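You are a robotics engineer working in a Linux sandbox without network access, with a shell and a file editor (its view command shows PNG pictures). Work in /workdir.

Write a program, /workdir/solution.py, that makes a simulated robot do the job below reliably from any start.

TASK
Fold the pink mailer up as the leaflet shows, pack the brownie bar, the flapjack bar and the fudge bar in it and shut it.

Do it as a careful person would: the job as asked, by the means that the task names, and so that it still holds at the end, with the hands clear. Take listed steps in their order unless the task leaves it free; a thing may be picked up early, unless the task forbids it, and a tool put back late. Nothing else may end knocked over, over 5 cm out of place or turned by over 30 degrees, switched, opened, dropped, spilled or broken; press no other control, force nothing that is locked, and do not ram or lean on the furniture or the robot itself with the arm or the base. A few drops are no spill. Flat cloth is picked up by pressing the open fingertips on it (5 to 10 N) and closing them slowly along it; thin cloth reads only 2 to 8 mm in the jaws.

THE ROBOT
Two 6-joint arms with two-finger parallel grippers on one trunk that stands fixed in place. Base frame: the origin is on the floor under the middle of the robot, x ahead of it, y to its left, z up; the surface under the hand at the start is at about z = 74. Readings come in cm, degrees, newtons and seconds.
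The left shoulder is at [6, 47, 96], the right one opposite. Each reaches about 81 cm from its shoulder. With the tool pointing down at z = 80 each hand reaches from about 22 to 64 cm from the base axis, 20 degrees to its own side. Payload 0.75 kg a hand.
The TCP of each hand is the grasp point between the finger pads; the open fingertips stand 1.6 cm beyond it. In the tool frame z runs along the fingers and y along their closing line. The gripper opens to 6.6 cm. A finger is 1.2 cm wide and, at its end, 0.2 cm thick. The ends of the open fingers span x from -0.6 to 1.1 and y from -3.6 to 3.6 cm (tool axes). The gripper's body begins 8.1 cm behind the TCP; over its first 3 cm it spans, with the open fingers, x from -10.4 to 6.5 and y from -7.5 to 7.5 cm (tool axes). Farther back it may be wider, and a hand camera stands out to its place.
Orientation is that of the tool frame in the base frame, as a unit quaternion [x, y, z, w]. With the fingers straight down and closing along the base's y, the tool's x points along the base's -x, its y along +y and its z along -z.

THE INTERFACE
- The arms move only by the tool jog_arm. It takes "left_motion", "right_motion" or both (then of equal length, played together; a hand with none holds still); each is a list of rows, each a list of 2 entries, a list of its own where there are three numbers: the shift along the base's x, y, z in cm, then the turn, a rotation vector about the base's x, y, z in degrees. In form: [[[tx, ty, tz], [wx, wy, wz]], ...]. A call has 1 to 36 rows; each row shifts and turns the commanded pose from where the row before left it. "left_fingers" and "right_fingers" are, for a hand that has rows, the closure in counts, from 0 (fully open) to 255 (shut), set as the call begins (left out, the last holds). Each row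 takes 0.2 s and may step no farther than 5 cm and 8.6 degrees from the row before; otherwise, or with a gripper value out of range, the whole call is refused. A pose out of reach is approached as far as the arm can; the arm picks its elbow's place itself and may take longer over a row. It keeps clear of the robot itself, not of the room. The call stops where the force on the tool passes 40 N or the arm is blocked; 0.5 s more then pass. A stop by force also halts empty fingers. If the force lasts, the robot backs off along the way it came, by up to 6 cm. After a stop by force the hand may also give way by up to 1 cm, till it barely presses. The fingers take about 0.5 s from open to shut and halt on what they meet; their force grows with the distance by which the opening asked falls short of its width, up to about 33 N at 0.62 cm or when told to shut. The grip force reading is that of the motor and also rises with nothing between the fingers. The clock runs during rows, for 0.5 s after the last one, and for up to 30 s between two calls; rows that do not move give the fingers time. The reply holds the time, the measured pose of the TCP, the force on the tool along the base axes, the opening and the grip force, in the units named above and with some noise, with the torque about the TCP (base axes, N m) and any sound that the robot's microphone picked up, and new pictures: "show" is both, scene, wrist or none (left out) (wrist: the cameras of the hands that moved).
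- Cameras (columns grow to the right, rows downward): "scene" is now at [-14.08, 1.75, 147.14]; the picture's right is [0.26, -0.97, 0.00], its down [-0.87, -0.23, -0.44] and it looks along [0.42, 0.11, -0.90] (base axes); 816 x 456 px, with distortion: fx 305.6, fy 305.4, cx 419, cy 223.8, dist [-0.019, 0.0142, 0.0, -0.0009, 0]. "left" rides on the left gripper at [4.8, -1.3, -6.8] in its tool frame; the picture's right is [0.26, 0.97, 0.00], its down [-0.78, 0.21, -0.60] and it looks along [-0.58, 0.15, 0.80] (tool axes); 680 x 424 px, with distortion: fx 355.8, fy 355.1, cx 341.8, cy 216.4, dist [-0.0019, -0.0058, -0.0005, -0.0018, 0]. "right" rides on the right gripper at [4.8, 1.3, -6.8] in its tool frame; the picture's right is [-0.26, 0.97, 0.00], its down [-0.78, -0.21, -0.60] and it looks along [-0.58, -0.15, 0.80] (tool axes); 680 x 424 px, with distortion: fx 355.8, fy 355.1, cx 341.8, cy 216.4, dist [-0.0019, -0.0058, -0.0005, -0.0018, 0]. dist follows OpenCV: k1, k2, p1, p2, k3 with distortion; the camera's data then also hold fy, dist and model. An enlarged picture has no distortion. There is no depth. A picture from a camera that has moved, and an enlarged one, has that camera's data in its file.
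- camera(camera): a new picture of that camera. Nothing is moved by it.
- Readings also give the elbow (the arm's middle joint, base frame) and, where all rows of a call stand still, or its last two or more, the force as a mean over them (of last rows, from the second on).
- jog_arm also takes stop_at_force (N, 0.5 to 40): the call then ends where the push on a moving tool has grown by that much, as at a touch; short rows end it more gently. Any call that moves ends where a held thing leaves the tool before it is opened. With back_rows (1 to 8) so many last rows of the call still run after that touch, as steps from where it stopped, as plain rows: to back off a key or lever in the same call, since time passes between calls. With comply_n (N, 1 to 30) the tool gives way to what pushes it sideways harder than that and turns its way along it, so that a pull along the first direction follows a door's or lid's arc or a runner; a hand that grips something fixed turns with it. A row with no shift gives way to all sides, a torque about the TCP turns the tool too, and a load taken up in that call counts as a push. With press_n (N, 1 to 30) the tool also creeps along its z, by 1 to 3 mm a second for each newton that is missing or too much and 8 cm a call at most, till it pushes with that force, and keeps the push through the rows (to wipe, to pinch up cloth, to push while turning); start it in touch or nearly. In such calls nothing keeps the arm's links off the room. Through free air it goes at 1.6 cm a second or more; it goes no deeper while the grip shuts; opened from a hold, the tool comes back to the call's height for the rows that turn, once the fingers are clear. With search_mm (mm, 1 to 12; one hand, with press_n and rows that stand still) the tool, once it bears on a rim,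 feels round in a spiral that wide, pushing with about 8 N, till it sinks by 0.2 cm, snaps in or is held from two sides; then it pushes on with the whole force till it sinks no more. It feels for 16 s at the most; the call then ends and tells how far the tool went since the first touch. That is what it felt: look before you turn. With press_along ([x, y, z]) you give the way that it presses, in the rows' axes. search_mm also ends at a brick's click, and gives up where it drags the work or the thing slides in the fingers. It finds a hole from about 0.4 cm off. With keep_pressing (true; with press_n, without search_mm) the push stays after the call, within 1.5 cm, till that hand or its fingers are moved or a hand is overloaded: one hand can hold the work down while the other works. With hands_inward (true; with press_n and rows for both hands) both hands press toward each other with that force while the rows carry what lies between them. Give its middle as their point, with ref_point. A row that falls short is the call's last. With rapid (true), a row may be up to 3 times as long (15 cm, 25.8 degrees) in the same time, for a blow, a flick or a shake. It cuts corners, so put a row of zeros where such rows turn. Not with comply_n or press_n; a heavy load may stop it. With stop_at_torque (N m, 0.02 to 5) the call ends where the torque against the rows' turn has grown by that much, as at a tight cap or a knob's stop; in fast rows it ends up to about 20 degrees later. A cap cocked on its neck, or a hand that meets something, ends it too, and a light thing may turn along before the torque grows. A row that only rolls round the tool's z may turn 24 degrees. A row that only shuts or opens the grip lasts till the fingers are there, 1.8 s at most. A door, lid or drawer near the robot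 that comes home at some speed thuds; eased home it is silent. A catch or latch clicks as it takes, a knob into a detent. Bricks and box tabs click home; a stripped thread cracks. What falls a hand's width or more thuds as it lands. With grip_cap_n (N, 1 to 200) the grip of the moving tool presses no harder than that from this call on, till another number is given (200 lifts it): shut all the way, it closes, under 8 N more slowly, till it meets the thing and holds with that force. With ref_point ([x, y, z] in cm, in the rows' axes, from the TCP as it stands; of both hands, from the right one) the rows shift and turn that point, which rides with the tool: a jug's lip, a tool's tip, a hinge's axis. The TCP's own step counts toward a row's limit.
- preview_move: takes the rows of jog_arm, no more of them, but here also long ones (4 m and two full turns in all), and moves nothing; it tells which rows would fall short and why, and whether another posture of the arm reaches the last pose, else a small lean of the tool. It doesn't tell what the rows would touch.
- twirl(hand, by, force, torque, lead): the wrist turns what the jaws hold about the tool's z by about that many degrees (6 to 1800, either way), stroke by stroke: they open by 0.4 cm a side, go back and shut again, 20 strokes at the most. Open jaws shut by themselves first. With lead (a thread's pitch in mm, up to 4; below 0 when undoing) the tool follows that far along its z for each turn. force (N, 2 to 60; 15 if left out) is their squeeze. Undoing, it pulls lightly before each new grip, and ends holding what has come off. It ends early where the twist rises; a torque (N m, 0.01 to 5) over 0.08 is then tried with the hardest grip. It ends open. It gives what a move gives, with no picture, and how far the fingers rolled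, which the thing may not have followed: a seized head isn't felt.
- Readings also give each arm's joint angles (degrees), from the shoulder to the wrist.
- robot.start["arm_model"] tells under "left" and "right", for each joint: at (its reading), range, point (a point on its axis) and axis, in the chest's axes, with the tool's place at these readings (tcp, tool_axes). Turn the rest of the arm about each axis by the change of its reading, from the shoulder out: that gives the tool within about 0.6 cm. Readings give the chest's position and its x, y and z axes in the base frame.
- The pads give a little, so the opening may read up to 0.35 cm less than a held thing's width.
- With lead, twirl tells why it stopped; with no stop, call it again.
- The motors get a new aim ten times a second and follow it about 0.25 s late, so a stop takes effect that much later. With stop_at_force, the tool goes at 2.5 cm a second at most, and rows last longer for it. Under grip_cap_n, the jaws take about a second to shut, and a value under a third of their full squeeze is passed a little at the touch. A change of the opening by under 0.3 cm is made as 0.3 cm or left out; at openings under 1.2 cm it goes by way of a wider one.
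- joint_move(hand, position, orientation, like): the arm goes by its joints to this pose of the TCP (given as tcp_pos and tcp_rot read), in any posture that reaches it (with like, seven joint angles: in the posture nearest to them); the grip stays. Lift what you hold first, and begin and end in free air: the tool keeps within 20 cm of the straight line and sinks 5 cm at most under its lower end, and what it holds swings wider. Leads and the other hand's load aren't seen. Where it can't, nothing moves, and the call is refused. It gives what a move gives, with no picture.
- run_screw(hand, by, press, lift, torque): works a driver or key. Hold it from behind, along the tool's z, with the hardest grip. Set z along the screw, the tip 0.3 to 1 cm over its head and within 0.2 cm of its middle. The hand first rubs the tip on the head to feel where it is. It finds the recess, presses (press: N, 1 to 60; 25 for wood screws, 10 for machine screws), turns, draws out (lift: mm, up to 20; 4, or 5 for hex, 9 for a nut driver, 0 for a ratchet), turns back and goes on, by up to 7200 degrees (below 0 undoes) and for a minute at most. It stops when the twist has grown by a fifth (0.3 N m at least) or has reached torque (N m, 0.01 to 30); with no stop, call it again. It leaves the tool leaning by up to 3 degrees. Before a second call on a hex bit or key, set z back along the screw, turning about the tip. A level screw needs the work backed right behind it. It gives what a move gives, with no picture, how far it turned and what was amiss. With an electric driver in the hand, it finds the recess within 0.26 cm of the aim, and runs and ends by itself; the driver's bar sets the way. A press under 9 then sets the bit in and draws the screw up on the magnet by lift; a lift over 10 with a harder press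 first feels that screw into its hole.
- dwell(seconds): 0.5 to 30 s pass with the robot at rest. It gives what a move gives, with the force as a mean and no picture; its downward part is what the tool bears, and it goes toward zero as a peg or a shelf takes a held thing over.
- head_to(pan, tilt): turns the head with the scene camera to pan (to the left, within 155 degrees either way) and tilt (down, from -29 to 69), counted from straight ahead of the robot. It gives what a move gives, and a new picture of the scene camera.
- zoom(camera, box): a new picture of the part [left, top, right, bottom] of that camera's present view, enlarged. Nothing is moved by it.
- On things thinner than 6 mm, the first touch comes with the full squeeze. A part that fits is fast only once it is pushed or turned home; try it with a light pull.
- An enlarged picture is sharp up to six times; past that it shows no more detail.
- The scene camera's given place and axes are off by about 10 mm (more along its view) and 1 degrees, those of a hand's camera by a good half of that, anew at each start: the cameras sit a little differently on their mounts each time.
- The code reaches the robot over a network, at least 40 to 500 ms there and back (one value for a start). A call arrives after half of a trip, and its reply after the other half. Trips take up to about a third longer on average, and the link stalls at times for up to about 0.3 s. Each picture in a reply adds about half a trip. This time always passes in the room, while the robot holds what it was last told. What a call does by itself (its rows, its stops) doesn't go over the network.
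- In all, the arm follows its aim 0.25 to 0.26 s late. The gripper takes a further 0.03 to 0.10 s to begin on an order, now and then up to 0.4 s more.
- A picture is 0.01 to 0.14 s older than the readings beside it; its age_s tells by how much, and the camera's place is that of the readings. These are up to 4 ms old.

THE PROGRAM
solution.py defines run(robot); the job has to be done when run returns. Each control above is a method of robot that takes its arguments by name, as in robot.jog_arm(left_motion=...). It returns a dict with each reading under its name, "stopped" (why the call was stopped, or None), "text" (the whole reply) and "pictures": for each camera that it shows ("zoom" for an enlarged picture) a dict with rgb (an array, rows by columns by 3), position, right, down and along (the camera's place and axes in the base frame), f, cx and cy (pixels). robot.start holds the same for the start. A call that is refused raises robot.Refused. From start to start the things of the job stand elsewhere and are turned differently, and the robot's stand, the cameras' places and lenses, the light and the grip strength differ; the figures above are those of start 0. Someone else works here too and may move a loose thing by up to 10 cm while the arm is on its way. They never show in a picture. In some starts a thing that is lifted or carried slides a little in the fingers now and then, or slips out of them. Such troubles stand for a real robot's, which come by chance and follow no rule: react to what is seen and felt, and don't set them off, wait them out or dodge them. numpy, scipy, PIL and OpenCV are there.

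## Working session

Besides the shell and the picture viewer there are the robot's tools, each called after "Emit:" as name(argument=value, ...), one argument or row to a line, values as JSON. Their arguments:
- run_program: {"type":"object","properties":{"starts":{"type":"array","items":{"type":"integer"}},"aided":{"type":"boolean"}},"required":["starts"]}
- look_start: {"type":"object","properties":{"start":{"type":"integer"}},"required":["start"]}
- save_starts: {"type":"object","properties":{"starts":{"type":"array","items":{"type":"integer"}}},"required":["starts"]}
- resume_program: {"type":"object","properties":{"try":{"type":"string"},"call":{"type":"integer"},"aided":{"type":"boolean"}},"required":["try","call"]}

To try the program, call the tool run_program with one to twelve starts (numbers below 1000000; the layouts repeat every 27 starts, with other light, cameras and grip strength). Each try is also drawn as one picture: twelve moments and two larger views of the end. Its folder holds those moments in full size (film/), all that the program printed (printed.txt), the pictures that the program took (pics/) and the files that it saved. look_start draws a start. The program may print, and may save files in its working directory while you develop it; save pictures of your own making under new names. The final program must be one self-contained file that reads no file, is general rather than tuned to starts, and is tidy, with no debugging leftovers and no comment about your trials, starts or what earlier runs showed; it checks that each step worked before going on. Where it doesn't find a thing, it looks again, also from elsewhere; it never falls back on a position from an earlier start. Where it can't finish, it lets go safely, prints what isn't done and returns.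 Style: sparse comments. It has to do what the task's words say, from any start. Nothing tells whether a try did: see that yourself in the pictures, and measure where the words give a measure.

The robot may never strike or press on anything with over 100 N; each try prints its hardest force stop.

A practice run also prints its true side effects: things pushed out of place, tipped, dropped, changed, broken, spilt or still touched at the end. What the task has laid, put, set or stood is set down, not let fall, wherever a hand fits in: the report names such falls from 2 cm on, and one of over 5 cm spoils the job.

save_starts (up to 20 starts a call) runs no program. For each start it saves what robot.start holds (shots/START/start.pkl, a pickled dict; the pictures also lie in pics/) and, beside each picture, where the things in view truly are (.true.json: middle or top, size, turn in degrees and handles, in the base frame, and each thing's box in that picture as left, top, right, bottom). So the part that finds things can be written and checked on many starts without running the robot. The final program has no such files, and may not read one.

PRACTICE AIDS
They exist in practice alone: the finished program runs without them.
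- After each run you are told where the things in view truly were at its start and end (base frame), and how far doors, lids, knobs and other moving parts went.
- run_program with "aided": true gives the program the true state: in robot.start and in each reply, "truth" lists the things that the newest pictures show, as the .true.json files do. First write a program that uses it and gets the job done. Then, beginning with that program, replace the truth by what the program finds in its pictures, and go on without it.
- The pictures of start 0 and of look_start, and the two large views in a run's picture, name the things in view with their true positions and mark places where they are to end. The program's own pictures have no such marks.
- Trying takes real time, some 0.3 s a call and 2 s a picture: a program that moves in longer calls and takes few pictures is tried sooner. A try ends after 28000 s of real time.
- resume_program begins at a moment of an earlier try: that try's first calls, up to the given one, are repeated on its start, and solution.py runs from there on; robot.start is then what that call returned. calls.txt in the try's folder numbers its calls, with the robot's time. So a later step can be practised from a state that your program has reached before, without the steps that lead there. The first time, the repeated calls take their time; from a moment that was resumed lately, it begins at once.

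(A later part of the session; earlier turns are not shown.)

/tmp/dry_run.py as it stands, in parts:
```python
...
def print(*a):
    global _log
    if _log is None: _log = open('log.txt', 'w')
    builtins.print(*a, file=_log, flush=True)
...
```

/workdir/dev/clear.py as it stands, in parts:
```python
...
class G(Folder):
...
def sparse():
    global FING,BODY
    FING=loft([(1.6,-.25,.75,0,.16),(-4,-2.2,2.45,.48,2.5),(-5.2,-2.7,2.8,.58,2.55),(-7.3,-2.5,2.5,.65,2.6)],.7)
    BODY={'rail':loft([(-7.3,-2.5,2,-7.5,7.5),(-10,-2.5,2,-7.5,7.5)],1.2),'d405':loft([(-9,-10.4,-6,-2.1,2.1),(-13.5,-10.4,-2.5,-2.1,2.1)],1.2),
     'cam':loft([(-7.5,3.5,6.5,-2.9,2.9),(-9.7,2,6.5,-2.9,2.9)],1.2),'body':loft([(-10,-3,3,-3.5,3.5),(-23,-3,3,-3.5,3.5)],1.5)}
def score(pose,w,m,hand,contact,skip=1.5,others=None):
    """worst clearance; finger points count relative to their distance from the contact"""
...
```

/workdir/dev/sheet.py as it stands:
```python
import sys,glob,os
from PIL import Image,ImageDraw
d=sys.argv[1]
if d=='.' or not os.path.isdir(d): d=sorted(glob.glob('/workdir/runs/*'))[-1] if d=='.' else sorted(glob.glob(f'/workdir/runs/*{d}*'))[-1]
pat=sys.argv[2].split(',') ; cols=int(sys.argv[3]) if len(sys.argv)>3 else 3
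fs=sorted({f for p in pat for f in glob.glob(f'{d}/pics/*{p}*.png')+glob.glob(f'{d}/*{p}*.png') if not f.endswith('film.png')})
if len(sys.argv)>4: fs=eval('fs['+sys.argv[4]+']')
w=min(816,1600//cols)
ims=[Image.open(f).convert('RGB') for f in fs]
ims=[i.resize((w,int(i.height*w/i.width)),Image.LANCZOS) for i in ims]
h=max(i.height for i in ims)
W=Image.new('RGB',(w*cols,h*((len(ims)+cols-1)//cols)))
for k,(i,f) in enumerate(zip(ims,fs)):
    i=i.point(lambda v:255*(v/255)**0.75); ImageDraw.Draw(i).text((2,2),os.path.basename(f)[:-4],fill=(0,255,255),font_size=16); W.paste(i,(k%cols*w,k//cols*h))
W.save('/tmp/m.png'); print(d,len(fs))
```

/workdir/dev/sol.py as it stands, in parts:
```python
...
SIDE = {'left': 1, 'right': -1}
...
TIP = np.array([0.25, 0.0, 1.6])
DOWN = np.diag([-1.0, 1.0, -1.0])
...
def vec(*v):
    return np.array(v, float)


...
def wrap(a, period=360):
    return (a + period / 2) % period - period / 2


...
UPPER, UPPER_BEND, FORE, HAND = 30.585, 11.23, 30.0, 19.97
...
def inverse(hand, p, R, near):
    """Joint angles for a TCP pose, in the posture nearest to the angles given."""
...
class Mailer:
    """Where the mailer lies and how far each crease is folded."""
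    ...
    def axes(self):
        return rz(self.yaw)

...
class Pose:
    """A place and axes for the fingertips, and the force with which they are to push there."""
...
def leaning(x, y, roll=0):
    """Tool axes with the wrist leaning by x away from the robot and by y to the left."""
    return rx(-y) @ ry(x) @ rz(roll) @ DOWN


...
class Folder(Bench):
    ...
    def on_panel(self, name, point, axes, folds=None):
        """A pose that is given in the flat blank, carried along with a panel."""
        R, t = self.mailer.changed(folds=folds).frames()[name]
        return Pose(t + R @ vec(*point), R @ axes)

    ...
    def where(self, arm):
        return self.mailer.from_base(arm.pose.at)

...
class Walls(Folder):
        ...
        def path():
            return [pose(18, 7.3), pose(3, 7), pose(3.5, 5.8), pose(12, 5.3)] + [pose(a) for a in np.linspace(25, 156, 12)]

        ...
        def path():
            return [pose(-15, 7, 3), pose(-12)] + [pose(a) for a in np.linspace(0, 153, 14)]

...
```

```bash
cd /workdir/dev; cat p2_vision.py debug.py; cat dry.sh lg.sh build.sh; cat /tmp/e.py
```

```text
# ---------------------------------------------------------------- pictures

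class Lens:
    """A camera's place (its axes are right, down and along) and its projection."""

    def __init__(self, position, axes, focal, centre, dist):
        self.position, self.axes, self.focal, self.centre, self.dist = position, axes, focal, centre, dist

    @staticmethod
    def of(pic):
        axes = Rotation.from_matrix(np.c_[pic['right'], pic['down'], pic['along']]).as_matrix()
        dist = pic.get('dist')
        return Lens(vec(*pic['position']), axes, vec(pic['f'], pic.get('fy') or pic['f']),
                    vec(pic['cx'], pic['cy']), np.zeros(5) if dist is None else vec(*dist))

    def placed(self, position, axes):
        return Lens(position, axes, self.focal, self.centre, self.dist)

    def nudged(self, x):
        return self.placed(self.position + x[:3], turn(x[3:6]) @ self.axes)

    def depth(self, points):
        return (points - self.position) @ self.axes[:, 2]

    def project(self, points):
        p = (np.atleast_2d(points) - self.position) @ self.axes
        x, y = np.clip(p[:, :2] / np.maximum(p[:, 2:], 0.5), -50, 50).T
        k1, k2, p1, p2, k3 = self.dist
        r2 = np.minimum(x * x + y * y, 3.0)
        gain = 1 + r2 * (k1 + r2 * (k2 + r2 * k3))
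        bent = np.c_[x * gain + 2 * p1 * x * y + p2 * (r2 + 2 * x * x), y * gain + p1 * (r2 + 2 * y * y) + 2 * p2 * x * y]
        return bent * self.focal + self.centre

    def on_level(self, pixels, z):
        """Where the rays through these pixels meet the height z."""
        K = np.array([[self.focal[0], 0, self.centre[0]], [0, self.focal[1], self.centre[1]], [0, 0, 1]])
        xy = cv2.undistortPoints(np.asarray(pixels, float).reshape(-1, 1, 2), K, self.dist).reshape(-1, 2)
        rays = np.c_[xy, np.ones(len(xy))] @ self.axes.T
        return self.position + rays * ((z - self.position[2]) / np.minimum(rays[:, 2:], -1e-3))


def ramp(v, low, high):
    return np.clip((v - low) / (high - low), 0, 1)


class Picture:
    """A picture with maps of what looks like pink card, like wood and like the black robot."""

    def __init__(self, pic):
        self.rgb = np.asarray(pic['rgb'])
        self.lens = Lens.of(pic)
        self.size = vec(*self.rgb.shape[1::-1])
        smooth = cv2.GaussianBlur(self.rgb.astype(np.float32), (0, 0), 0.9)
        log = np.log(smooth + 8)
        self.red, self.blue = log[..., 0] - log[..., 1], log[..., 2] - log[..., 1]
        self.bright = smooth.max(2)
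        self.pink = ramp(self.blue, -0.3, -0.14) * ramp(self.red, 0.08, 0.15) * ramp(self.bright, 55, 85)
        self.wood = ramp(-self.blue, 0.16, 0.26) * ramp(self.bright, 45, 70)

    def inside(self, pixels, margin=3):
        return ((pixels > margin) & (pixels < self.size - 1 - margin)).all(-1)


def sample(image, pixels):
    return map_coordinates(image, [pixels[..., 1], pixels[..., 0]], order=1, mode='nearest')


def fill(shape, lens, polygons):
    mask = np.zeros(shape, np.uint8)
    for polygon in polygons:
        if lens.depth(polygon).min() > 1:
            cv2.fillPoly(mask, [np.round(lens.project(polygon) * 8).astype(np.int32)], 255, shift=3)
    return mask


def find_rim(picture, lens, mailer, reach):
    """Finds the mailer's silhouette within reach pixels of where it is expected.

    Returns the indices of the rim points that were found, their pixels and the normals there.
    """
    points, outward = mailer.rim(lens.position)
    along = np.roll(points, -1, 0) - points
    along = np.where(np.abs((outward * np.roll(outward, -1, 0)).sum(1, keepdims=True)) > 0.9999,
                     along, points - np.roll(points, 1, 0))
    pixels = lens.project(points)
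    tangent = lens.project(points + 0.05 * along) - pixels
    normal = np.c_[-tangent[:, 1], tangent[:, 0]] / (np.linalg.norm(tangent, axis=1, keepdims=True) + 1e-9)
    normal *= np.sign((normal * (lens.project(points + 0.05 * outward) - pixels)).sum(1, keepdims=True))
    mask = fill(picture.pink.shape, lens, mailer.outlines().values())
    clear = (0.3 * lens.focal[0] / np.maximum(lens.depth(points), 1)).clip(3, 12)[:, None]
    free = (sample(mask, pixels + normal * clear) == 0) & (sample(mask, pixels + normal * 2 * clear) == 0)
    index = np.flatnonzero(free & picture.inside(pixels) & (lens.depth(points) > 3))
    if not len(index):
        return index, np.zeros((0, 2)), np.zeros((0, 2))
    steps = np.arange(-reach - 10, reach + 10.1, 0.5)
    line = pixels[index, None] + steps[:, None] * normal[index, None]
    pink = uniform_filter1d(sample(picture.pink, line), 5, axis=1)
    wood = uniform_filter1d(sample(picture.wood, line) * picture.inside(line, 1), 7, axis=1)
    score = (np.roll(pink, 4, 1) - np.roll(pink, -4, 1)) * np.roll(pink, 8, 1) * np.maximum(
        np.roll(wood, -8, 1), np.roll(wood, -14, 1))
    score *= (np.abs(steps) <= reach)
    best = (score * (1 - 0.4 * np.abs(steps) / reach)).argmax(1)
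    rows = np.arange(len(index))
    window = np.clip(best[:, None] + np.arange(-5, 6), 0, len(steps) - 1)
    weight = score[rows[:, None], window].clip(0) ** 2 + 1e-9
    offset = (weight * steps[window]).sum(1) / weight.sum(1)
    good = score[rows, best] > 0.45
    index = index[good]
    return index, pixels[index] + offset[good, None] * normal[index], normal[index]


def fit_rims(pictures, model, x, prior, reaches=(30, 16, 8, 4)):
    """Fits x so that the mailer's silhouette matches in all pictures.

    model(x) gives a (lens, mailer) for each picture and prior(x) further residuals. Returns x
    and for each picture the count of rim points that agree.
    """
    def misses(x, found):
        return [((lens.project(mailer.rim(lens.position)[0][index]) - pixels) * normal).sum(1)
                for (lens, mailer), (index, pixels, normal) in zip(model(x), found)]

    for reach in reaches:
        found = [find_rim(picture, lens, mailer, reach) for picture, (lens, mailer) in zip(pictures, model(x))]
        scale = max(reach / 4, 1.0)

        def residuals(x):
            miss = np.concatenate(misses(x, found)) / scale
            return np.r_[np.sign(miss) * np.sqrt(np.log1p(miss * miss)), prior(x)]

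        x = least_squares(residuals, x, max_nfev=12, xtol=1e-4, ftol=1e-4).x
    return x, [int((np.abs(miss) < 2).sum()) for miss in misses(x, found)]


def search_mailer(picture, lens, mailer, yaws):
    """Searches the whole table for the place where the mailer, folded as it is, covers most pink and least wood."""
    cell, corner, shape = 0.5, vec(-10, -70), (200, 280)
    grid = np.dstack([*(np.indices(shape) * cell + corner[:, None, None]), np.full(shape, TABLE)])
    pixels = lens.project(grid.reshape(-1, 3)).reshape(*shape, 2)
    evidence = ((sample(picture.pink, pixels) - sample(picture.wood, pixels)) * picture.inside(pixels)).astype(np.float32)
    best = -np.inf, mailer
    for yaw in yaws:
        shadow = np.zeros((181, 181), np.uint8)
        for outline in Mailer(mailer.x, mailer.y, yaw, mailer.folds).outlines().values():
            rays = outline - lens.position
            cast = (lens.position + rays * (TABLE - lens.position[2]) / rays[:, 2:])[:, :2]
            cv2.fillPoly(shadow, [np.round(((cast - vec(mailer.x, mailer.y)) / cell + 90)[:, ::-1] * 8).astype(np.int32)], 1, shift=3)
        score = cv2.filter2D(evidence, -1, shadow / np.float32(shadow.sum()), borderType=cv2.BORDER_CONSTANT)
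        if score.max() > best[0]:
            best = score.max(), Mailer(*(corner + cell * vec(*np.unravel_index(score.argmax(), shape))), yaw, mailer.folds)
    return best


def finger_outline():
    """Points on the silhouette of the open fingers as a hand's camera sees it, with tangents."""
    points, tangents = [], []
    for s in (1, -1):
        corners = np.array([(1.47, 1.63, -1.9), (0.75, 0.16, 1.6), (0.75, 0, 1.6), (-0.25, 0, 1.6), (-1.46, 0.32, -1.9)])
        corners[:, 1] = s * (corners[:, 1] + OPEN / 2)
        for a, b, n in zip(corners, corners[1:], (10, 2, 8, 10)):
            points += [a + (b - a) * (k + 0.5) / n for k in range(n)]
            tangents += [s * (b - a)] * n
    return np.array(points), np.array(tangents)


def fit_mount(picture, lens):
    """Corrects a hand camera's place in its tool frame by where the open fingers show."""
    points, tangents = finger_outline()

    def expected(lens):
        pixels = lens.project(points)
        t = lens.project(points + 0.01 * tangents) - pixels
        return pixels, np.c_[-t[:, 1], t[:, 0]] / np.linalg.norm(t, axis=1, keepdims=True)

    blurred = cv2.GaussianBlur(np.log(picture.bright + 25), (0, 0), 3)
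    normal = expected(lens)[1]
    shifts = np.array(list(itertools.product(np.arange(-1.8, 1.9, 0.2), repeat=3)))
    pixels = lens.project((points - shifts[:, None]).reshape(-1, 3)).reshape(len(shifts), -1, 2)
    contrast = (sample(blurred, pixels + 7 * normal) - sample(blurred, pixels - 7 * normal)).mean(1)
    x = np.r_[shifts[contrast.argmax()], 0, 0, 0]
    for reach in (16, 10, 6, 4):
        pixels, normal = expected(lens.nudged(x))
        steps = np.arange(-reach, reach + 0.1, 0.25)
        slope = np.gradient(sample(picture.bright, pixels[:, None] + steps[:, None] * normal[:, None]), axis=1)
        slope = uniform_filter1d(slope, 5, axis=1)
        edge, seen = pixels + steps[slope.argmax(1), None] * normal, slope.max(1) > 1.2

        def residuals(x):
            return np.r_[((lens.nudged(x).project(points) - edge) * normal).sum(1)[seen] / 0.5, x[:3] / 0.5, x[3:] / 0.4]

        result = least_squares(residuals, x, loss='soft_l1', f_scale=2)
        x = result.x
    return lens.nudged(x), int((np.abs(result.fun[:-6]) < 3).sum())


# ======================= debugging =======================
import builtins, pickle, os, time
np.set_printoptions(precision=2, suppress=True, linewidth=200)
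_log = None
def print(*a):
    global _log
    if _log is None: _log = open('log.txt', 'w')
    builtins.print(*a, file=_log, flush=True)
SHORT={'front wall':'F','back wall':'B','lid':'Lid','tuck flap':'T','left front ear':'lfe','right front ear':'rfe','left back ear':'lbe','right back ear':'rbe','left outer wall':'lo','left wall top':'lt','left inner wall':'li','right outer wall':'ro','right wall top':'rt','right inner wall':'ri','left lid wing':'lw','right lid wing':'rw'}
LONG={'front wall':'front','back wall':'back','lid':'lid','tuck flap':'tuck'}
for _s in SIDE:
    LONG.update({f'{_s} front ear':f'{_s} front ear',f'{_s} back ear':f'{_s} back ear',f'{_s} outer wall':f'{_s} outer',f'{_s} wall top':f'{_s} top',f'{_s} inner wall':f'{_s} inner',f'{_s} lid wing':f'{_s} wing'})
DBG=dict(n=0,truth={},time=0,pic=0,quiet=False)
def truth_line(T):
    m=T.get('pink mailer')
    return (f"[{m['centre']} {wrap(m['yaw']+90):.0f} t{m['tilt']}] " if m else '')+' '.join(f"{v}={T['pink mailer '+k]['now']:.{int(abs(T['pink mailer '+k]['now'])<10)}f}" for k,v in SHORT.items() if 'pink mailer '+k in T and abs(T['pink mailer '+k]['now'])>=0.3)
def true_mailer():
    T=DBG['truth']; m=T['pink mailer']
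    return Mailer(*m['centre'][:2],wrap(m['yaw']+90),{v:T['pink mailer '+k]['now'] for k,v in LONG.items() if 'pink mailer '+k in T})
_call=Rig.call
def _dbg_call(self,name,**k):
    r=_call(self,name,**k); DBG['n']+=1; DBG['time']=r.get('time',DBG['time'])
    s=f"#{DBG['n']} t{DBG['time']:.0f} {name[:4]}"
    M=getattr(self,'mailer',None)
    for h,a in self.arms.items():
        if h+'_motion' in k or k.get('hand')==h:
            p=a.pose.at; e=p-a.goal.at
            if M: p=M.from_base(p); e=e@M.axes
            s+=f" | {h[0]} {p} e{e} F{(a.force@M.axes if M else a.force).round(0)} w{a.width:.2f}/{a.squeeze:.0f}"
    if r.get('stopped'): s+=' STOP '+r['stopped'][:90]
    for key in r:
        if 'out of reach' in key: s+=' !!'+key[:30]+str(r[key])[:80]
        if 'sound' in key or 'heard' in key: s+=f' {key}:{r[key]}'
    if r.get('pictures') and r.get('truth'):
        T={t['name']:t for t in r['truth']}; DBG['truth'].update(T); s+='\n      ## '+truth_line(T)
    if r.get('stopped') or not DBG['quiet'] and name!='joint_move': print(s)
    return r
Rig.call=_dbg_call
def checkpoint(rig,name):
    robot=rig.robot; rig.robot=None
    pickle.dump((rig,dict(DBG)),open(f'ck_{name}.pkl','wb')); rig.robot=robot
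    print(f'=== checkpoint {name} at call',DBG['n'])
def restore(robot,path):
    rig,d=pickle.load(open(path,'rb')); DBG.update(d); rig.robot=robot
    for a in rig.arms.values(): a.__dict__.setdefault('push',np.zeros(3))
    return rig
import sys as _sys, types as _types
_m=_sys.modules['sol_dbg']=_types.ModuleType('sol_dbg')
for _k,_v in list(globals().items()):
    if isinstance(_v,type) and _v.__module__==__name__: _v.__module__='sol_dbg'; setattr(_m,_k,_v)
def draw(picture,lens,mailer,name):
    im=np.ascontiguousarray(picture.rgb).copy()
    for o in mailer.outlines().values():
        for a,b in zip(o,np.roll(o,-1,0)):
            P=a+(b-a)*np.linspace(0,1,12)[:,None]; P=P[lens.depth(P)>2]
            if len(P)>1: cv2.polylines(im,[np.round(lens.project(P)*8).astype(np.int32)],False,(0,255,0),1,cv2.LINE_AA,3)
    cv2.imwrite(f"{DBG['n']:03d}_{name}.png",im[...,::-1])
def snap(rig,centre=(0,0,3),w=70,name='z'):
    """scene zoom round a point of the mailer frame"""
    if 'scene' not in DBG: DBG['scene']=Lens.of(rig.call('camera',camera='scene')['pictures']['scene'])
    c=DBG['scene'].project(rig.mailer.to_base(centre))[0]
    return rig.call('zoom',camera='scene',box=[int(c[0]-w),int(c[1]-w*.62),int(c[0]+w),int(c[1]+w*.62)])

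# ---- clearance warnings for every motion, by the believed mailer
def _loft(secs,d):
    P=[]
    for a,b in zip(secs,secs[1:]):
        a,b=np.array(a,float),np.array(b,float)
        for t in np.linspace(0,1,int(abs(a[0]-b[0])/d)+2):
            z,x0,x1,y0,y1=a+(b-a)*t
            xs=np.linspace(x0,x1,int(abs(x1-x0)/d)+2); ys=np.linspace(y0,y1,int(abs(y1-y0)/d)+2)
            P+=[(x,y,z) for x in xs for y in (y0,y1)]+[(x,y,z) for y in ys for x in (x0,x1)]
    return np.array(P)
_F=_loft([(1.6,-.25,.75,0,.16),(-4,-2.2,2.45,.48,2.5),(-5.2,-2.7,2.8,.58,2.55),(-7.3,-2.5,2.5,.65,2.6)],1.0)
_B={'rail':_loft([(-7.3,-2.5,2,-7.5,7.5),(-10,-2.5,2,-7.5,7.5)],1.4),'d405':_loft([(-9,-10.4,-6,-2.1,2.1),(-13.5,-10.4,-2.5,-2.1,2.1)],1.4),
 'cam':_loft([(-7.5,3.5,6.5,-2.9,2.9),(-9.7,2,6.5,-2.9,2.9)],1.4),'body':_loft([(-10,-3,3,-3.5,3.5),(-23,-3,3,-3.5,3.5)],1.8)}
def _cloud(arm,q,w,fingers):
    p,R=arm.pose_at(q); parts=dict(_B)
    if fingers: parts['fing']=np.r_[_F+[0,w/2,0],_F*[1,-1,1]-[0,w/2,0]]
    C={k:(v-TIP)@R.T+p for k,v in parts.items()}
    pts=forward(arm.hand,q+arm.errors[:6])[2]; d=unit(pts[4]-pts[2]); a=unit(np.cross(d,UP)); b=np.cross(d,a)
    C['fore']=np.array([pts[2]+d*t+3*(a*cosd(k)+b*sind(k)) for t in range(0,31,3) for k in range(0,360,45)])
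    return C
def _pd(P,R,t,outline):
    q=(P-t)@R; q=q[np.abs(q[:,2])<2]
    if not len(q): return 9
    a=np.array(outline,float); b=np.roll(a,-1,0); ab=b-a
    u=np.clip(((q[:,None,:2]-a)*ab).sum(2)/(ab*ab).sum(1),0,1)
    d=np.linalg.norm(q[:,None,:2]-(a+u[...,None]*ab),axis=2).min(1)
    cr=((a[:,1]>q[:,None,1])!=(b[:,1]>q[:,None,1]))&(q[:,None,0]<ab[:,0]*(q[:,None,1]-a[:,1])/(ab[:,1]+1e-12)+a[:,0])
    d[cr.sum(1)%2==1]=0
    return np.hypot(d,q[:,2]).min()
def check_motion(rig,arm,Q,fingers,lim=1.0):
    from scipy.spatial import cKDTree
    other=[a for a in rig.arms.values() if a is not arm][0]
    tree=cKDTree(np.concatenate(list(_cloud(other,other.wanted,other.width,True).values())))
    fr={n:f for n,f in rig.mailer.frames().items() if f[0][2,2]<0.9999}; out={}
    for q in Q:
        for k,P in _cloud(arm,q,arm.width,fingers).items():
            d={'table':P[:,2].min()-TABLE,'plate':np.hypot(np.maximum(P[:,0]-17.3,0),np.maximum(P[:,2]-83.3,0)).min()-1,'other':tree.query(P,distance_upper_bound=4)[0].min()-1.5}
            d.update({n:_pd(P,*f,PANELS[n][3]) for n,f in fr.items()})
            for n,v in d.items(): out[k,n]=min(out.get((k,n),9),v)
    s=' '.join(f"{a}/{b.replace('right ','r.').replace('left ','l.')}={v:.1f}" for (a,b),v in sorted(out.items(),key=lambda kv:kv[1]) if v<lim)
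    Q=np.array(Q)
    if np.abs(Q[:,[3,5]]).max()>171 or Q[:,4].max()>123 or Q[:,4].min()<-102: s+=f' LIMIT {Q[:,3:].min(0).round()} {Q[:,3:].max(0).round()}'
    if not fingers and np.abs(Q[:,4]).min()<12: s+=' SINGULAR'
    import inspect
    if s: print('   near',arm.hand[0],'jump' if fingers else 'rows','<'.join(f.function for f in inspect.stack(0)[2:5] if f.function not in('run','steps','<module>')),f"B{rig.mailer.folds['back']:.0f}",s[:110])
_jump=Rig.jump
def _dbg_jump(self,arm,joints):
    if DBG.get('check'): check_motion(self,arm,[arm.wanted+(joints-arm.wanted)*t for t in np.linspace(0,1,int(np.abs(joints-arm.wanted).max()/3)+2)],True)
    _jump(self,arm,joints)
Rig.jump=_dbg_jump
_row=Arm.row
def _dbg_row(self,pose):
    r=_row(self,pose); self.__dict__.setdefault('trace',[]).append(self.wanted); return r
Arm.row=_dbg_row
_move=Rig.move
def _dbg_move(self,paths,*a,**k):
    for arm in paths: arm.trace=[]
    r=_move(self,paths,*a,**k)
    if DBG.get('check'):
        for arm in paths: check_motion(self,arm,arm.trace[::2]+arm.trace[-1:],False,0.6)
    return r
Rig.move=_dbg_move
class Dry:
    """a robot that does just what it is told, for checking paths offline"""
    def __init__(s,rig): s.rig=rig; s.w={h:6.6 for h in SIDE}; s.q={h:a.wanted for h,a in rig.arms.items()}
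    def reply(s):
        r=dict(stopped=None,pictures={})
        for h,q in s.q.items():
            p,R=forward(h,q)[:2]
            r.update({h+'_tcp_pos':p,h+'_tcp_rot':Rotation.from_matrix(R).as_quat(),h+'_joint angles':np.insert(q,2,0),h+'_grip_width':s.w[h],h+'_grip_force':5,h+'_contact_force':[0,0,0],h+'_torque':[0,0,0]})
        return r
    def joint_move(s,hand,like,**k): s.q[hand]=np.delete(like,2); return s.reply()
    def jog_arm(s,**k):
        for h,a in s.rig.arms.items():
            if h+'_motion' in k: s.q[h]=a.wanted
            if h+'_fingers' in k: s.w[h]=6.6*(1-k[h+'_fingers']/255)
        return s.reply()
    def __getattr__(s,n): return lambda **k: s.reply()
def dry(cls,mailer):
    global print,snap
    print=builtins.print; snap=lambda *a,**k:None
    class S: start=pickle.load(open('/workdir/shots/26/start.pkl','rb'))
    g=cls(S); g.mailer=mailer; DBG.update(check=True,quiet=True)
    for a in g.arms.values(): a.wanted=np.r_[PARK,0,80,0]; a.learn_lag=lambda:None
    g.robot=Dry(g); g.look=lambda *a,**k:[100]
    return g
#!/bin/bash
# dev/dry.sh 'python code using dry(...)': runs solution.py's classes offline
cd /workdir; dev/build.sh /tmp/e.py; (cat solution.py; echo; echo "checkpoint=lambda g,n:builtins.print('==',n)"; echo "$1") > /tmp/dry_run.py; cd /tmp; python3 /tmp/dry_run.py
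#!/bin/bash
# compact log of the last run (or of the run matching $2): last $1 calls
d=$(ls -d /workdir/runs/*${2}* | tail -1); echo $d
python3 - "$d" "${1:-40}" <<'P'
import sys,re
t=open(sys.argv[1]+'/log.txt').read()
t=re.sub(r'\n +## ',' ## ',t); t=re.sub(r' +',' ',t); t=t.replace('[ ','[').replace(' ]',']').replace('jog_ | ','').replace(', 74.1]',']').replace('np.float64','')
t=re.sub(r'#\d+ t\d+ came.*\n','',t); t=re.sub(r' t\d+ ',' ',t); t=re.sub(r'(\d\.\d)\d(?=[ \]])',r'\1',t) if len(sys.argv)>3 else t; t=t.replace('. ',' ').replace('.]',']')
L=[l for l in t.split('\n') if l and 'near l rows' not in l and 'near r rows' not in l]
print('\n'.join(l[:200] for l in L[-int(sys.argv[2]):]))
P
#!/bin/bash
cd /workdir; cat dev/p[0-9]_*.py > dev/sol.py
if [ -n "$1" ]; then cat dev/sol.py dev/debug.py "$@" > solution.py; else cp dev/sol.py solution.py; fi
def steps(g):
    L,R=g.arms.values()
    g.raise_front()
    checkpoint(g,'d')
    g.push_back_ear(L,R)
    g.push_back_ear(R,L)
    checkpoint(g,'e')
    g.turn_front_ear(L,R)
    g.turn_front_ear(R,L)
    checkpoint(g,'f')
    g.drag(Mailer(36,0,0),{L:((-2,20),DOWN),R:((-2,-20),DOWN)})
    checkpoint(g,'g')
def run(robot):
    g=restore(robot,'../036_start26/ck_c.pkl'); g.__class__=Walls; g.fold({'back':80})
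    steps(g)
```

```bash
cd /workdir; ls runs/036_start26 runs/036_start26/pics | head -60; dev/lg.sh 12 036; cat dev/clear.py | head -80
```

```text
runs/036_start26:
079_fit_left.png
089_fit_left.png
089_fit_right.png
calls.txt
ck_c.pkl
film
film.png
log.txt
pics
printed.txt
solution.py

runs/036_start26/pics:
107_left.json
107_left.png
120_left.json
120_left.png
120_right.json
120_right.png
125_scene.json
125_scene.png
126_zoom.json
126_zoom.png
131_zoom.json
131_zoom.png
136_zoom.json
136_zoom.png
138_zoom.json
138_zoom.png
140_zoom.json
140_zoom.png
142_zoom.json
142_zoom.png
148_zoom.json
148_zoom.png
/workdir/runs/036_start26
#104 l [13.01 8.89 4.94] e[-0.62 -0.29 0.11] F[-9 3 7] w0.12/31
#105 zoom ## [[40.2, 3.5, 74.3] 1 t1] F=1.3 B=98 Lid=-1.5 lfe=1.3 lbe=-1.5 lo=1.4 lw=7.1
#106 l [3.04 9.14 4.01] e[0.02 -0.23 0.17] F[3 -2 4] w0.10/31
#107 zoom ## [[40.8, 3.8, 74.3] -1 t1] F=1.3 B=127 Lid=-1.3 lfe=1.3 lbe=-0.8 lo=1.0 lw=6.6
#108 l [2.39 9.27 3.29] e[0.12 -0.1 0.26] F[4 -2 6] w0.12/32
#109 zoom ## [[40.9, 3.9, 74.2] -1 t1] F=1.3 B=139 Lid=-0.6 lfe=1.3 lbe=-1.0 lo=0.7 lw=7.3
#110 dwel
#111 l [6.71 9.49 4.94] e[0.23 0.11 0.04] F[-10 3 5] w0.10/31
#112 l [6.71 9.6 4.76] e[0.23 0.23 -0.14] F[-9 2 4] w3.01/0
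#113 l [7.03 16.48 10.03] e[-0.08 0.03 -0.4] F[11 -3 -6] w3.01/0
#114 zoom ## [[41.1, 4.0] -1 t0] F=1.2 B=80 Lid=-0.6 lfe=1.3 lbe=1.0 lo=0.5 lw=8.8
=== checkpoint c at call 114
import sys; sys.path.insert(0,'/workdir/dev')
from sol import *
np.set_printoptions(precision=1,suppress=True,linewidth=200)
def loft(secs,d=0.35):
    """secs: (z,x0,x1,y0,y1) -> surface points"""
    P=[]
    for a,b in zip(secs,secs[1:]):
        a,b=np.array(a,float),np.array(b,float)
        for t in np.linspace(0,1,int(abs(a[0]-b[0])/d)+2):
            z,x0,x1,y0,y1=a+(b-a)*t
            xs=np.linspace(x0,x1,int(abs(x1-x0)/d)+2); ys=np.linspace(y0,y1,int(abs(y1-y0)/d)+2)
            if t in (0,1): P+=[(x,y,z) for x in xs for y in ys]
            else: P+=[(x,y,z) for x in xs for y in (y0,y1)]+[(x,y,z) for y in ys for x in (x0,x1)]
    return np.array(P)
FING=loft([(1.6,-.25,.75,0,.16),(-4,-2.2,2.45,.48,2.5),(-5.2,-2.7,2.8,.58,2.55),(-7.3,-2.5,2.5,.65,2.6)],.3)
BODY={'rail':loft([(-7.3,-2.5,2,-7.5,7.5),(-10,-2.5,2,-7.5,7.5)],.5),'d405':loft([(-9,-10.4,-6,-2.1,2.1),(-13.5,-10.4,-2.5,-2.1,2.1)],.5),
 'cam':loft([(-7.5,3.5,6.5,-2.9,2.9),(-9.7,2,6.5,-2.9,2.9)],.5),'body':loft([(-10,-3,3,-3.5,3.5),(-23,-3,3,-3.5,3.5)],.6)}
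def cloud(pose,w,skip=0.0):
    F=FING[FING[:,2]<=1.6-skip]
    parts={'f+':F+[0,w/2,0],'f-':F*[1,-1,1]-[0,w/2,0],**BODY}
    return {k:(v-TIP)@pose.axes.T+pose.at for k,v in parts.items()}
def panel_dist(P,R,t,outline):
    q=(P-t)@R; o=np.array(outline,float); a=o; b=np.roll(o,-1,0); ab=b-a
    u=np.clip(((q[:,None,:2]-a)*ab).sum(2)/(ab*ab).sum(1),0,1)
    d=np.linalg.norm(q[:,None,:2]-(a+u[...,None]*ab),axis=2).min(1)
    cr=((a[:,1]>q[:,None,1])!=(b[:,1]>q[:,None,1]))&(q[:,None,0]<ab[:,0]*(q[:,None,1]-a[:,1])/(ab[:,1]+1e-12)+a[:,0])
    d[cr.sum(1)%2==1]=0
    return np.hypot(d,q[:,2])-CARD/2
def clear(pose,w,m,skip=1.2,lim=1.0,hand=None,others=None,flat=False):
    out={}
    C=cloud(pose,w,skip)
    for k,P in C.items():
        out[k,'table']=P[:,2].min()-TABLE
        out[k,'plate']=np.hypot(np.maximum(P[:,0]-17.3,0),np.maximum(P[:,2]-83.3,0)).min()-1
        for n,(R,t) in m.frames().items():
            if not flat and R[2,2]>0.9999: continue
            out[k,n]=panel_dist(P,R,t,PANELS[n][3]).min()
        if others:
            from scipy.spatial import cKDTree
            out[k,'other']=cKDTree(np.concatenate(list(cloud(*others).values()))).query(P)[0].min()-1
    s=' '.join(f"{a}/{b.replace('right ','r.').replace('left ','l.')}={v:.1f}" for (a,b),v in sorted(out.items(),key=lambda kv:kv[1]) if v<lim)
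    if hand:
        wr=pose.at-pose.axes@(TIP+vec(0,0,HAND))-vec(6,47*SIDE[hand],96)
        q=inverse(hand,pose.at-pose.axes@TIP,pose.axes,vec(45,10,80,0,60,0))
        s=f"reach {np.linalg.norm(wr):.1f} q{q[3:].round(0)} "+s
    return s,out
def render(items,m,name='/tmp/v.png'):
    """items: list of frames, each a (mailer,[(pose,w),...]); three orthographic views per frame"""
    rows=[]
    for m,grips in items:
        views=[]
        for A in (np.array([[0,-1,0],[-1,0,0],[0,0,1]]),np.array([[0,-1,0],[0,0,-1],[-1,0,0]]),np.array([[1,0,0],[0,0,-1],[0,-1,0]])):
            im=np.full((300,420,3),255,np.uint8); o=vec(m.x,m.y,TABLE+8)
            pr=lambda P:((P-o)@A.T)[:,:2]*8+[210,170]
            for pose,w in grips:
                for k,P in cloud(pose,w).items():
                    for p in pr(P).astype(int): cv2.circle(im,tuple(p),1,(150,150,150) if k[0]!='f' else (200,120,60),-1)
            for n,O in m.outlines().items(): cv2.polylines(im,[pr(O).astype(np.int32)],True,(80,0,220),1)
            views.append(im)
        rows.append(np.vstack(views))
    cv2.imwrite(name,np.hstack(rows))
class G(Folder):
    def __init__(s,m): s.mailer=m
def sparse():
    global FING,BODY
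    FING=loft([(1.6,-.25,.75,0,.16),(-4,-2.2,2.45,.48,2.5),(-5.2,-2.7,2.8,.58,2.55),(-7.3,-2.5,2.5,.65,2.6)],.7)
    BODY={'rail':loft([(-7.3,-2.5,2,-7.5,7.5),(-10,-2.5,2,-7.5,7.5)],1.2),'d405':loft([(-9,-10.4,-6,-2.1,2.1),(-13.5,-10.4,-2.5,-2.1,2.1)],1.2),
     'cam':loft([(-7.5,3.5,6.5,-2.9,2.9),(-9.7,2,6.5,-2.9,2.9)],1.2),'body':loft([(-10,-3,3,-3.5,3.5),(-23,-3,3,-3.5,3.5)],1.5)}
def score(pose,w,m,hand,contact,skip=1.5,others=None):
    """worst clearance; finger points count relative to their distance from the contact"""
    P=np.concatenate(list(cloud(pose,w).values())); r=np.linalg.norm(P-contact,axis=1); P=P[r>skip]; r=r[r>skip]
    d=np.minimum(P[:,2]-TABLE,np.hypot(np.maximum(P[:,0]-17.3,0),np.maximum(P[:,2]-83.3,0))-1)
    for n,(R,t) in m.frames().items():
        if R[2,2]>0.9999: continue
        near=np.abs((P-t)@R[:,2])<2.5
        if near.any(): d[near]=np.minimum(d[near],panel_dist(P[near],R,t,PANELS[n][3])-0.3)
    wr=np.linalg.norm(pose.at-pose.axes@(TIP+vec(0,0,HAND))-vec(6,47*SIDE[hand],96))
    q=inverse(hand,pose.at-pose.axes@TIP,pose.axes,vec(45,10,80,0,60,0))
    return min(((d+0.3)/np.clip(r/6,0.3,1)).min()-0.3,2,(59-wr)/2,(abs(q[4])-15)/8,(118-abs(q[4]))/8)
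```

```bash
cd /workdir; python3 dev/sheet.py 036_start26 zoom 4; python3 -c "
from PIL import Image; print(Image.open('/tmp/m.png').size)"
```

```text
/workdir/runs/036_start26 7
(1600, 444)
```

View /tmp/m.png

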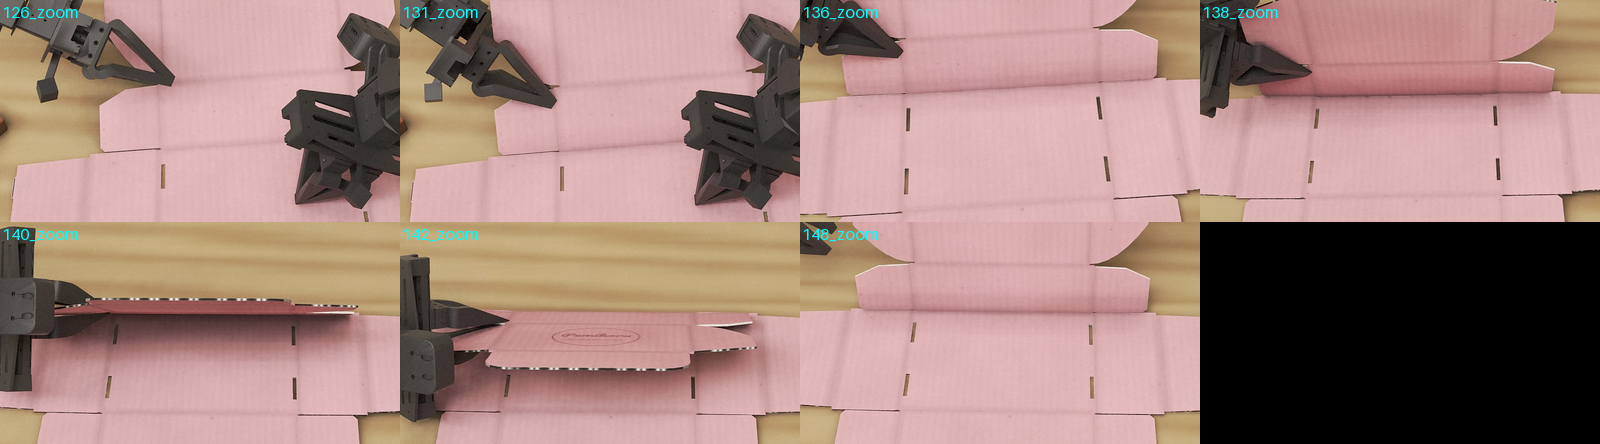

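```bash
cd /workdir/dev; cat >> clear.py <<'E'
def wrists(hand,pose):
    q=inverse(hand,pose.at-pose.axes@TIP,pose.axes,vec(45,10,80,0,60,0))
    return [wrap(q[3:]),wrap(q[3:]*vec(1,-1,1)+vec(180,0,180))]
def room(w): return min((168-abs(w[0]))/8,(168-abs(w[2]))/8,(120-w[1])/8,(100+w[1])/8)
def plan(stages,grid,hand,maxstep=45,pre=None):
    """stages: list of fn(params)->(pose,w,mailer,contact); bottleneck path over the grid"""
    layers=[]
    for f in stages:
        L=[]
        for g in grid:
            pose,w,m,c=f(g)
            wr=np.linalg.norm(pose.at-pose.axes@(TIP+vec(0,0,HAND))-vec(6,47*SIDE[hand],96))
            if wr>58.5: continue
            W=[x for x in wrists(hand,pose) if room(x)>0]
            if not W: continue
            sc=score(pose,w,m,hand,c)
            if sc>-0.3: L+=[(g,x,min(sc,room(x)),pose.axes) for x in W]
        layers.append(L); print(len(L),end=' ',flush=True)
    val=np.array([l[2] for l in layers[0]]); tot=np.minimum(val,1.5); back=[]
    for A,B in zip(layers,layers[1:]):
        wa=np.array([l[1] for l in A]); nv=[];nt=[];bk=[]
        for l in B:
            d=np.abs(wa-l[1]); ok=(d.max(1)<=maxstep)&(wa[:,1]*l[1][1]>0)
            v=np.where(ok,np.minimum(val,l[2]),-9); t=tot+min(l[2],1.5)-(d**2).sum(1)/3000
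            k=(v*10+t).argmax(); nv.append(v[k]); nt.append(t[k]); bk.append(k)
        val,tot=np.array(nv),np.array(nt); back.append(bk)
    k=(val*10+tot).argmax(); print('best',val[k]); path=[k]
    for bk in back[::-1]: path.append(bk[path[-1]])
    for L,k in zip(layers,path[::-1]): print(L[k][0],L[k][1].round(),round(L[k][2],2))
E
cat > /tmp/t.py <<'E'
from clear import *
import clear,sys
sparse()
hand=sys.argv[1]; s=SIDE[hand]; name=hand+' back ear'
def stage(a):
    def f(g):
        m=Mailer(40.5,4,0,{'back':81,'front':90,name:a if a>0 else 0}); G_=G(m)
        p=G_.on_panel(name,(7.2,s*13.85,-0.3),DOWN,{name:a}).at
        return Pose(p,leaning(g[0],s*g[1],s*g[2])),0,m,p
    return f
grid=list(itertools.product(range(-45,31,9),range(-10,56,9),range(-180,180,20)))
plan([stage(a) for a in (-10,20,50,80,105,130,156)],grid,hand)
E
cd /workdir; dev/build.sh /tmp/e.py; (dev/py /tmp/t.py left > /tmp/o1 &  dev/py /tmp/t.py right > /tmp/o2; wait); cat /tmp/o1 /tmp/o2
```

```text
255 369 505 611 562 406 259 best 0.47099361383332977
(27, 35, 120) [-140.  -81.  -64.] 1.01
(27, 44, 120) [-132.  -78.  -76.] 0.96
(0, 53, 140) [-96. -49. -91.] 1.03
(-18, 44, 160) [-58. -28. -98.] 1.29
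(-18, 44, 160) [-56. -26. -96.] 1.4
(-27, 44, -180) [ -24.  -26. -102.] 0.9
(-36, 35, -180) [  19.  -20. -142.] 0.47
211 363 490 579 530 382 254 best 0.16433733916742255
(27, 44, 120) [-130.  -81.  -63.] 0.77
(27, 44, 120) [-129.  -77.  -66.] 0.96
(0, 53, 140) [-92. -44. -83.] 1.03
(-9, 44, 160) [-88. -26. -61.] 1.32
(-9, 44, 160) [-90. -25. -57.] 1.07
(-9, 53, -160) [-74. -32. -32.] 0.83
(-18, 53, -160) [-52. -26. -49.] 0.16
```

```bash
cd /workdir; sed -i 's/plan(\[stage(a) for a in (-10,20,50,80,105,130,156)\],grid,hand)/plan([stage(a) for a in (-10,20,50,75,95,110,125,140,156)],grid,hand,65)/; s/range(-45,31,9),range(-10,56,9),range(-180,180,20)/range(-48,31,8),range(-8,56,8),range(60,226,15)/' /tmp/t.py; (dev/py /tmp/t.py left > /tmp/o1 &  dev/py /tmp/t.py right > /tmp/o2; wait); cat /tmp/o1 /tmp/o2
```

```text
144 252 336 382 379 382 335 307 271 best 0.20668045124306417
(24, 40, 120) [-135.  -77.  -70.] 0.98
(24, 48, 120) [-127.  -75.  -81.] 0.85
(24, 48, 150) [-126.  -72.  -53.] 0.89
(8, 48, 180) [-110.  -51.  -34.] 1.35
(0, 48, 195) [-98. -42. -28.] 1.61
(-8, 48, 210) [-82. -35. -25.] 1.68
(-8, 48, 210) [-83. -34. -23.] 1.21
(-8, 48, 210) [-84. -34. -20.] 0.43
(-16, 48, 210) [-65. -29. -36.] 0.21
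138 254 330 380 372 344 338 320 291 best 0.20668045124306417
(24, 40, 120) [-134.  -77.  -60.] 0.98
(24, 48, 120) [-125.  -73.  -73.] 0.85
(24, 48, 150) [-123.  -70.  -44.] 0.89
(8, 48, 180) [-110.  -48.  -25.] 1.35
(0, 48, 195) [-99. -38. -17.] 1.61
(-8, 48, 210) [-84. -29. -13.] 1.68
(-8, 48, 210) [-86. -28. -10.] 1.21
(-8, 48, 210) [-89. -28.  -7.] 0.43
(-16, 48, 210) [-69. -21. -24.] 0.21
```

```bash
cd /workdir; sed -i 's/^plan(.*/plan([stage(a) for a in (45,75,100,125,140,156)],grid,hand,45)/; s/range(-48,31,8),range(-8,56,8),range(60,226,15)/range(-56,1,8),range(-24,33,8),range(-180,180,15)/' /tmp/t.py; (dev/py /tmp/t.py left > /tmp/o1 &  dev/py /tmp/t.py right > /tmp/o2; wait); cat /tmp/o1 /tmp/o2
```

```text
237 289 349 431 467 399 best -0.12533375269477914
(-40, 0, 90) [ -81.   31. -147.] -0.12
(-32, 0, 135) [ -56.   30. -125.] -0.13
(-32, 0, -180) [-53.  32. -82.] -0.08
(-32, 8, -165) [-57.  25. -60.] -0.01
(-40, 8, -180) [-77.  29. -54.] 0.42
(-40, 8, -180) [-74.  29. -57.] 0.93
231 271 318 445 485 417 best -0.06522583453631897
(-16, 24, -165) [  20.   16. -136.] -0.02
(-16, 16, 150) [  -4.   26. -156.] -0.07
(-16, 24, -180) [  10.   18. -137.] 0.15
(-16, 24, -150) [   8.   21. -104.] 0.6
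(-16, 24, -150) [   7.   23. -103.] 0.19
(-24, 24, -180) [ -18.   17. -107.] 0.2
```

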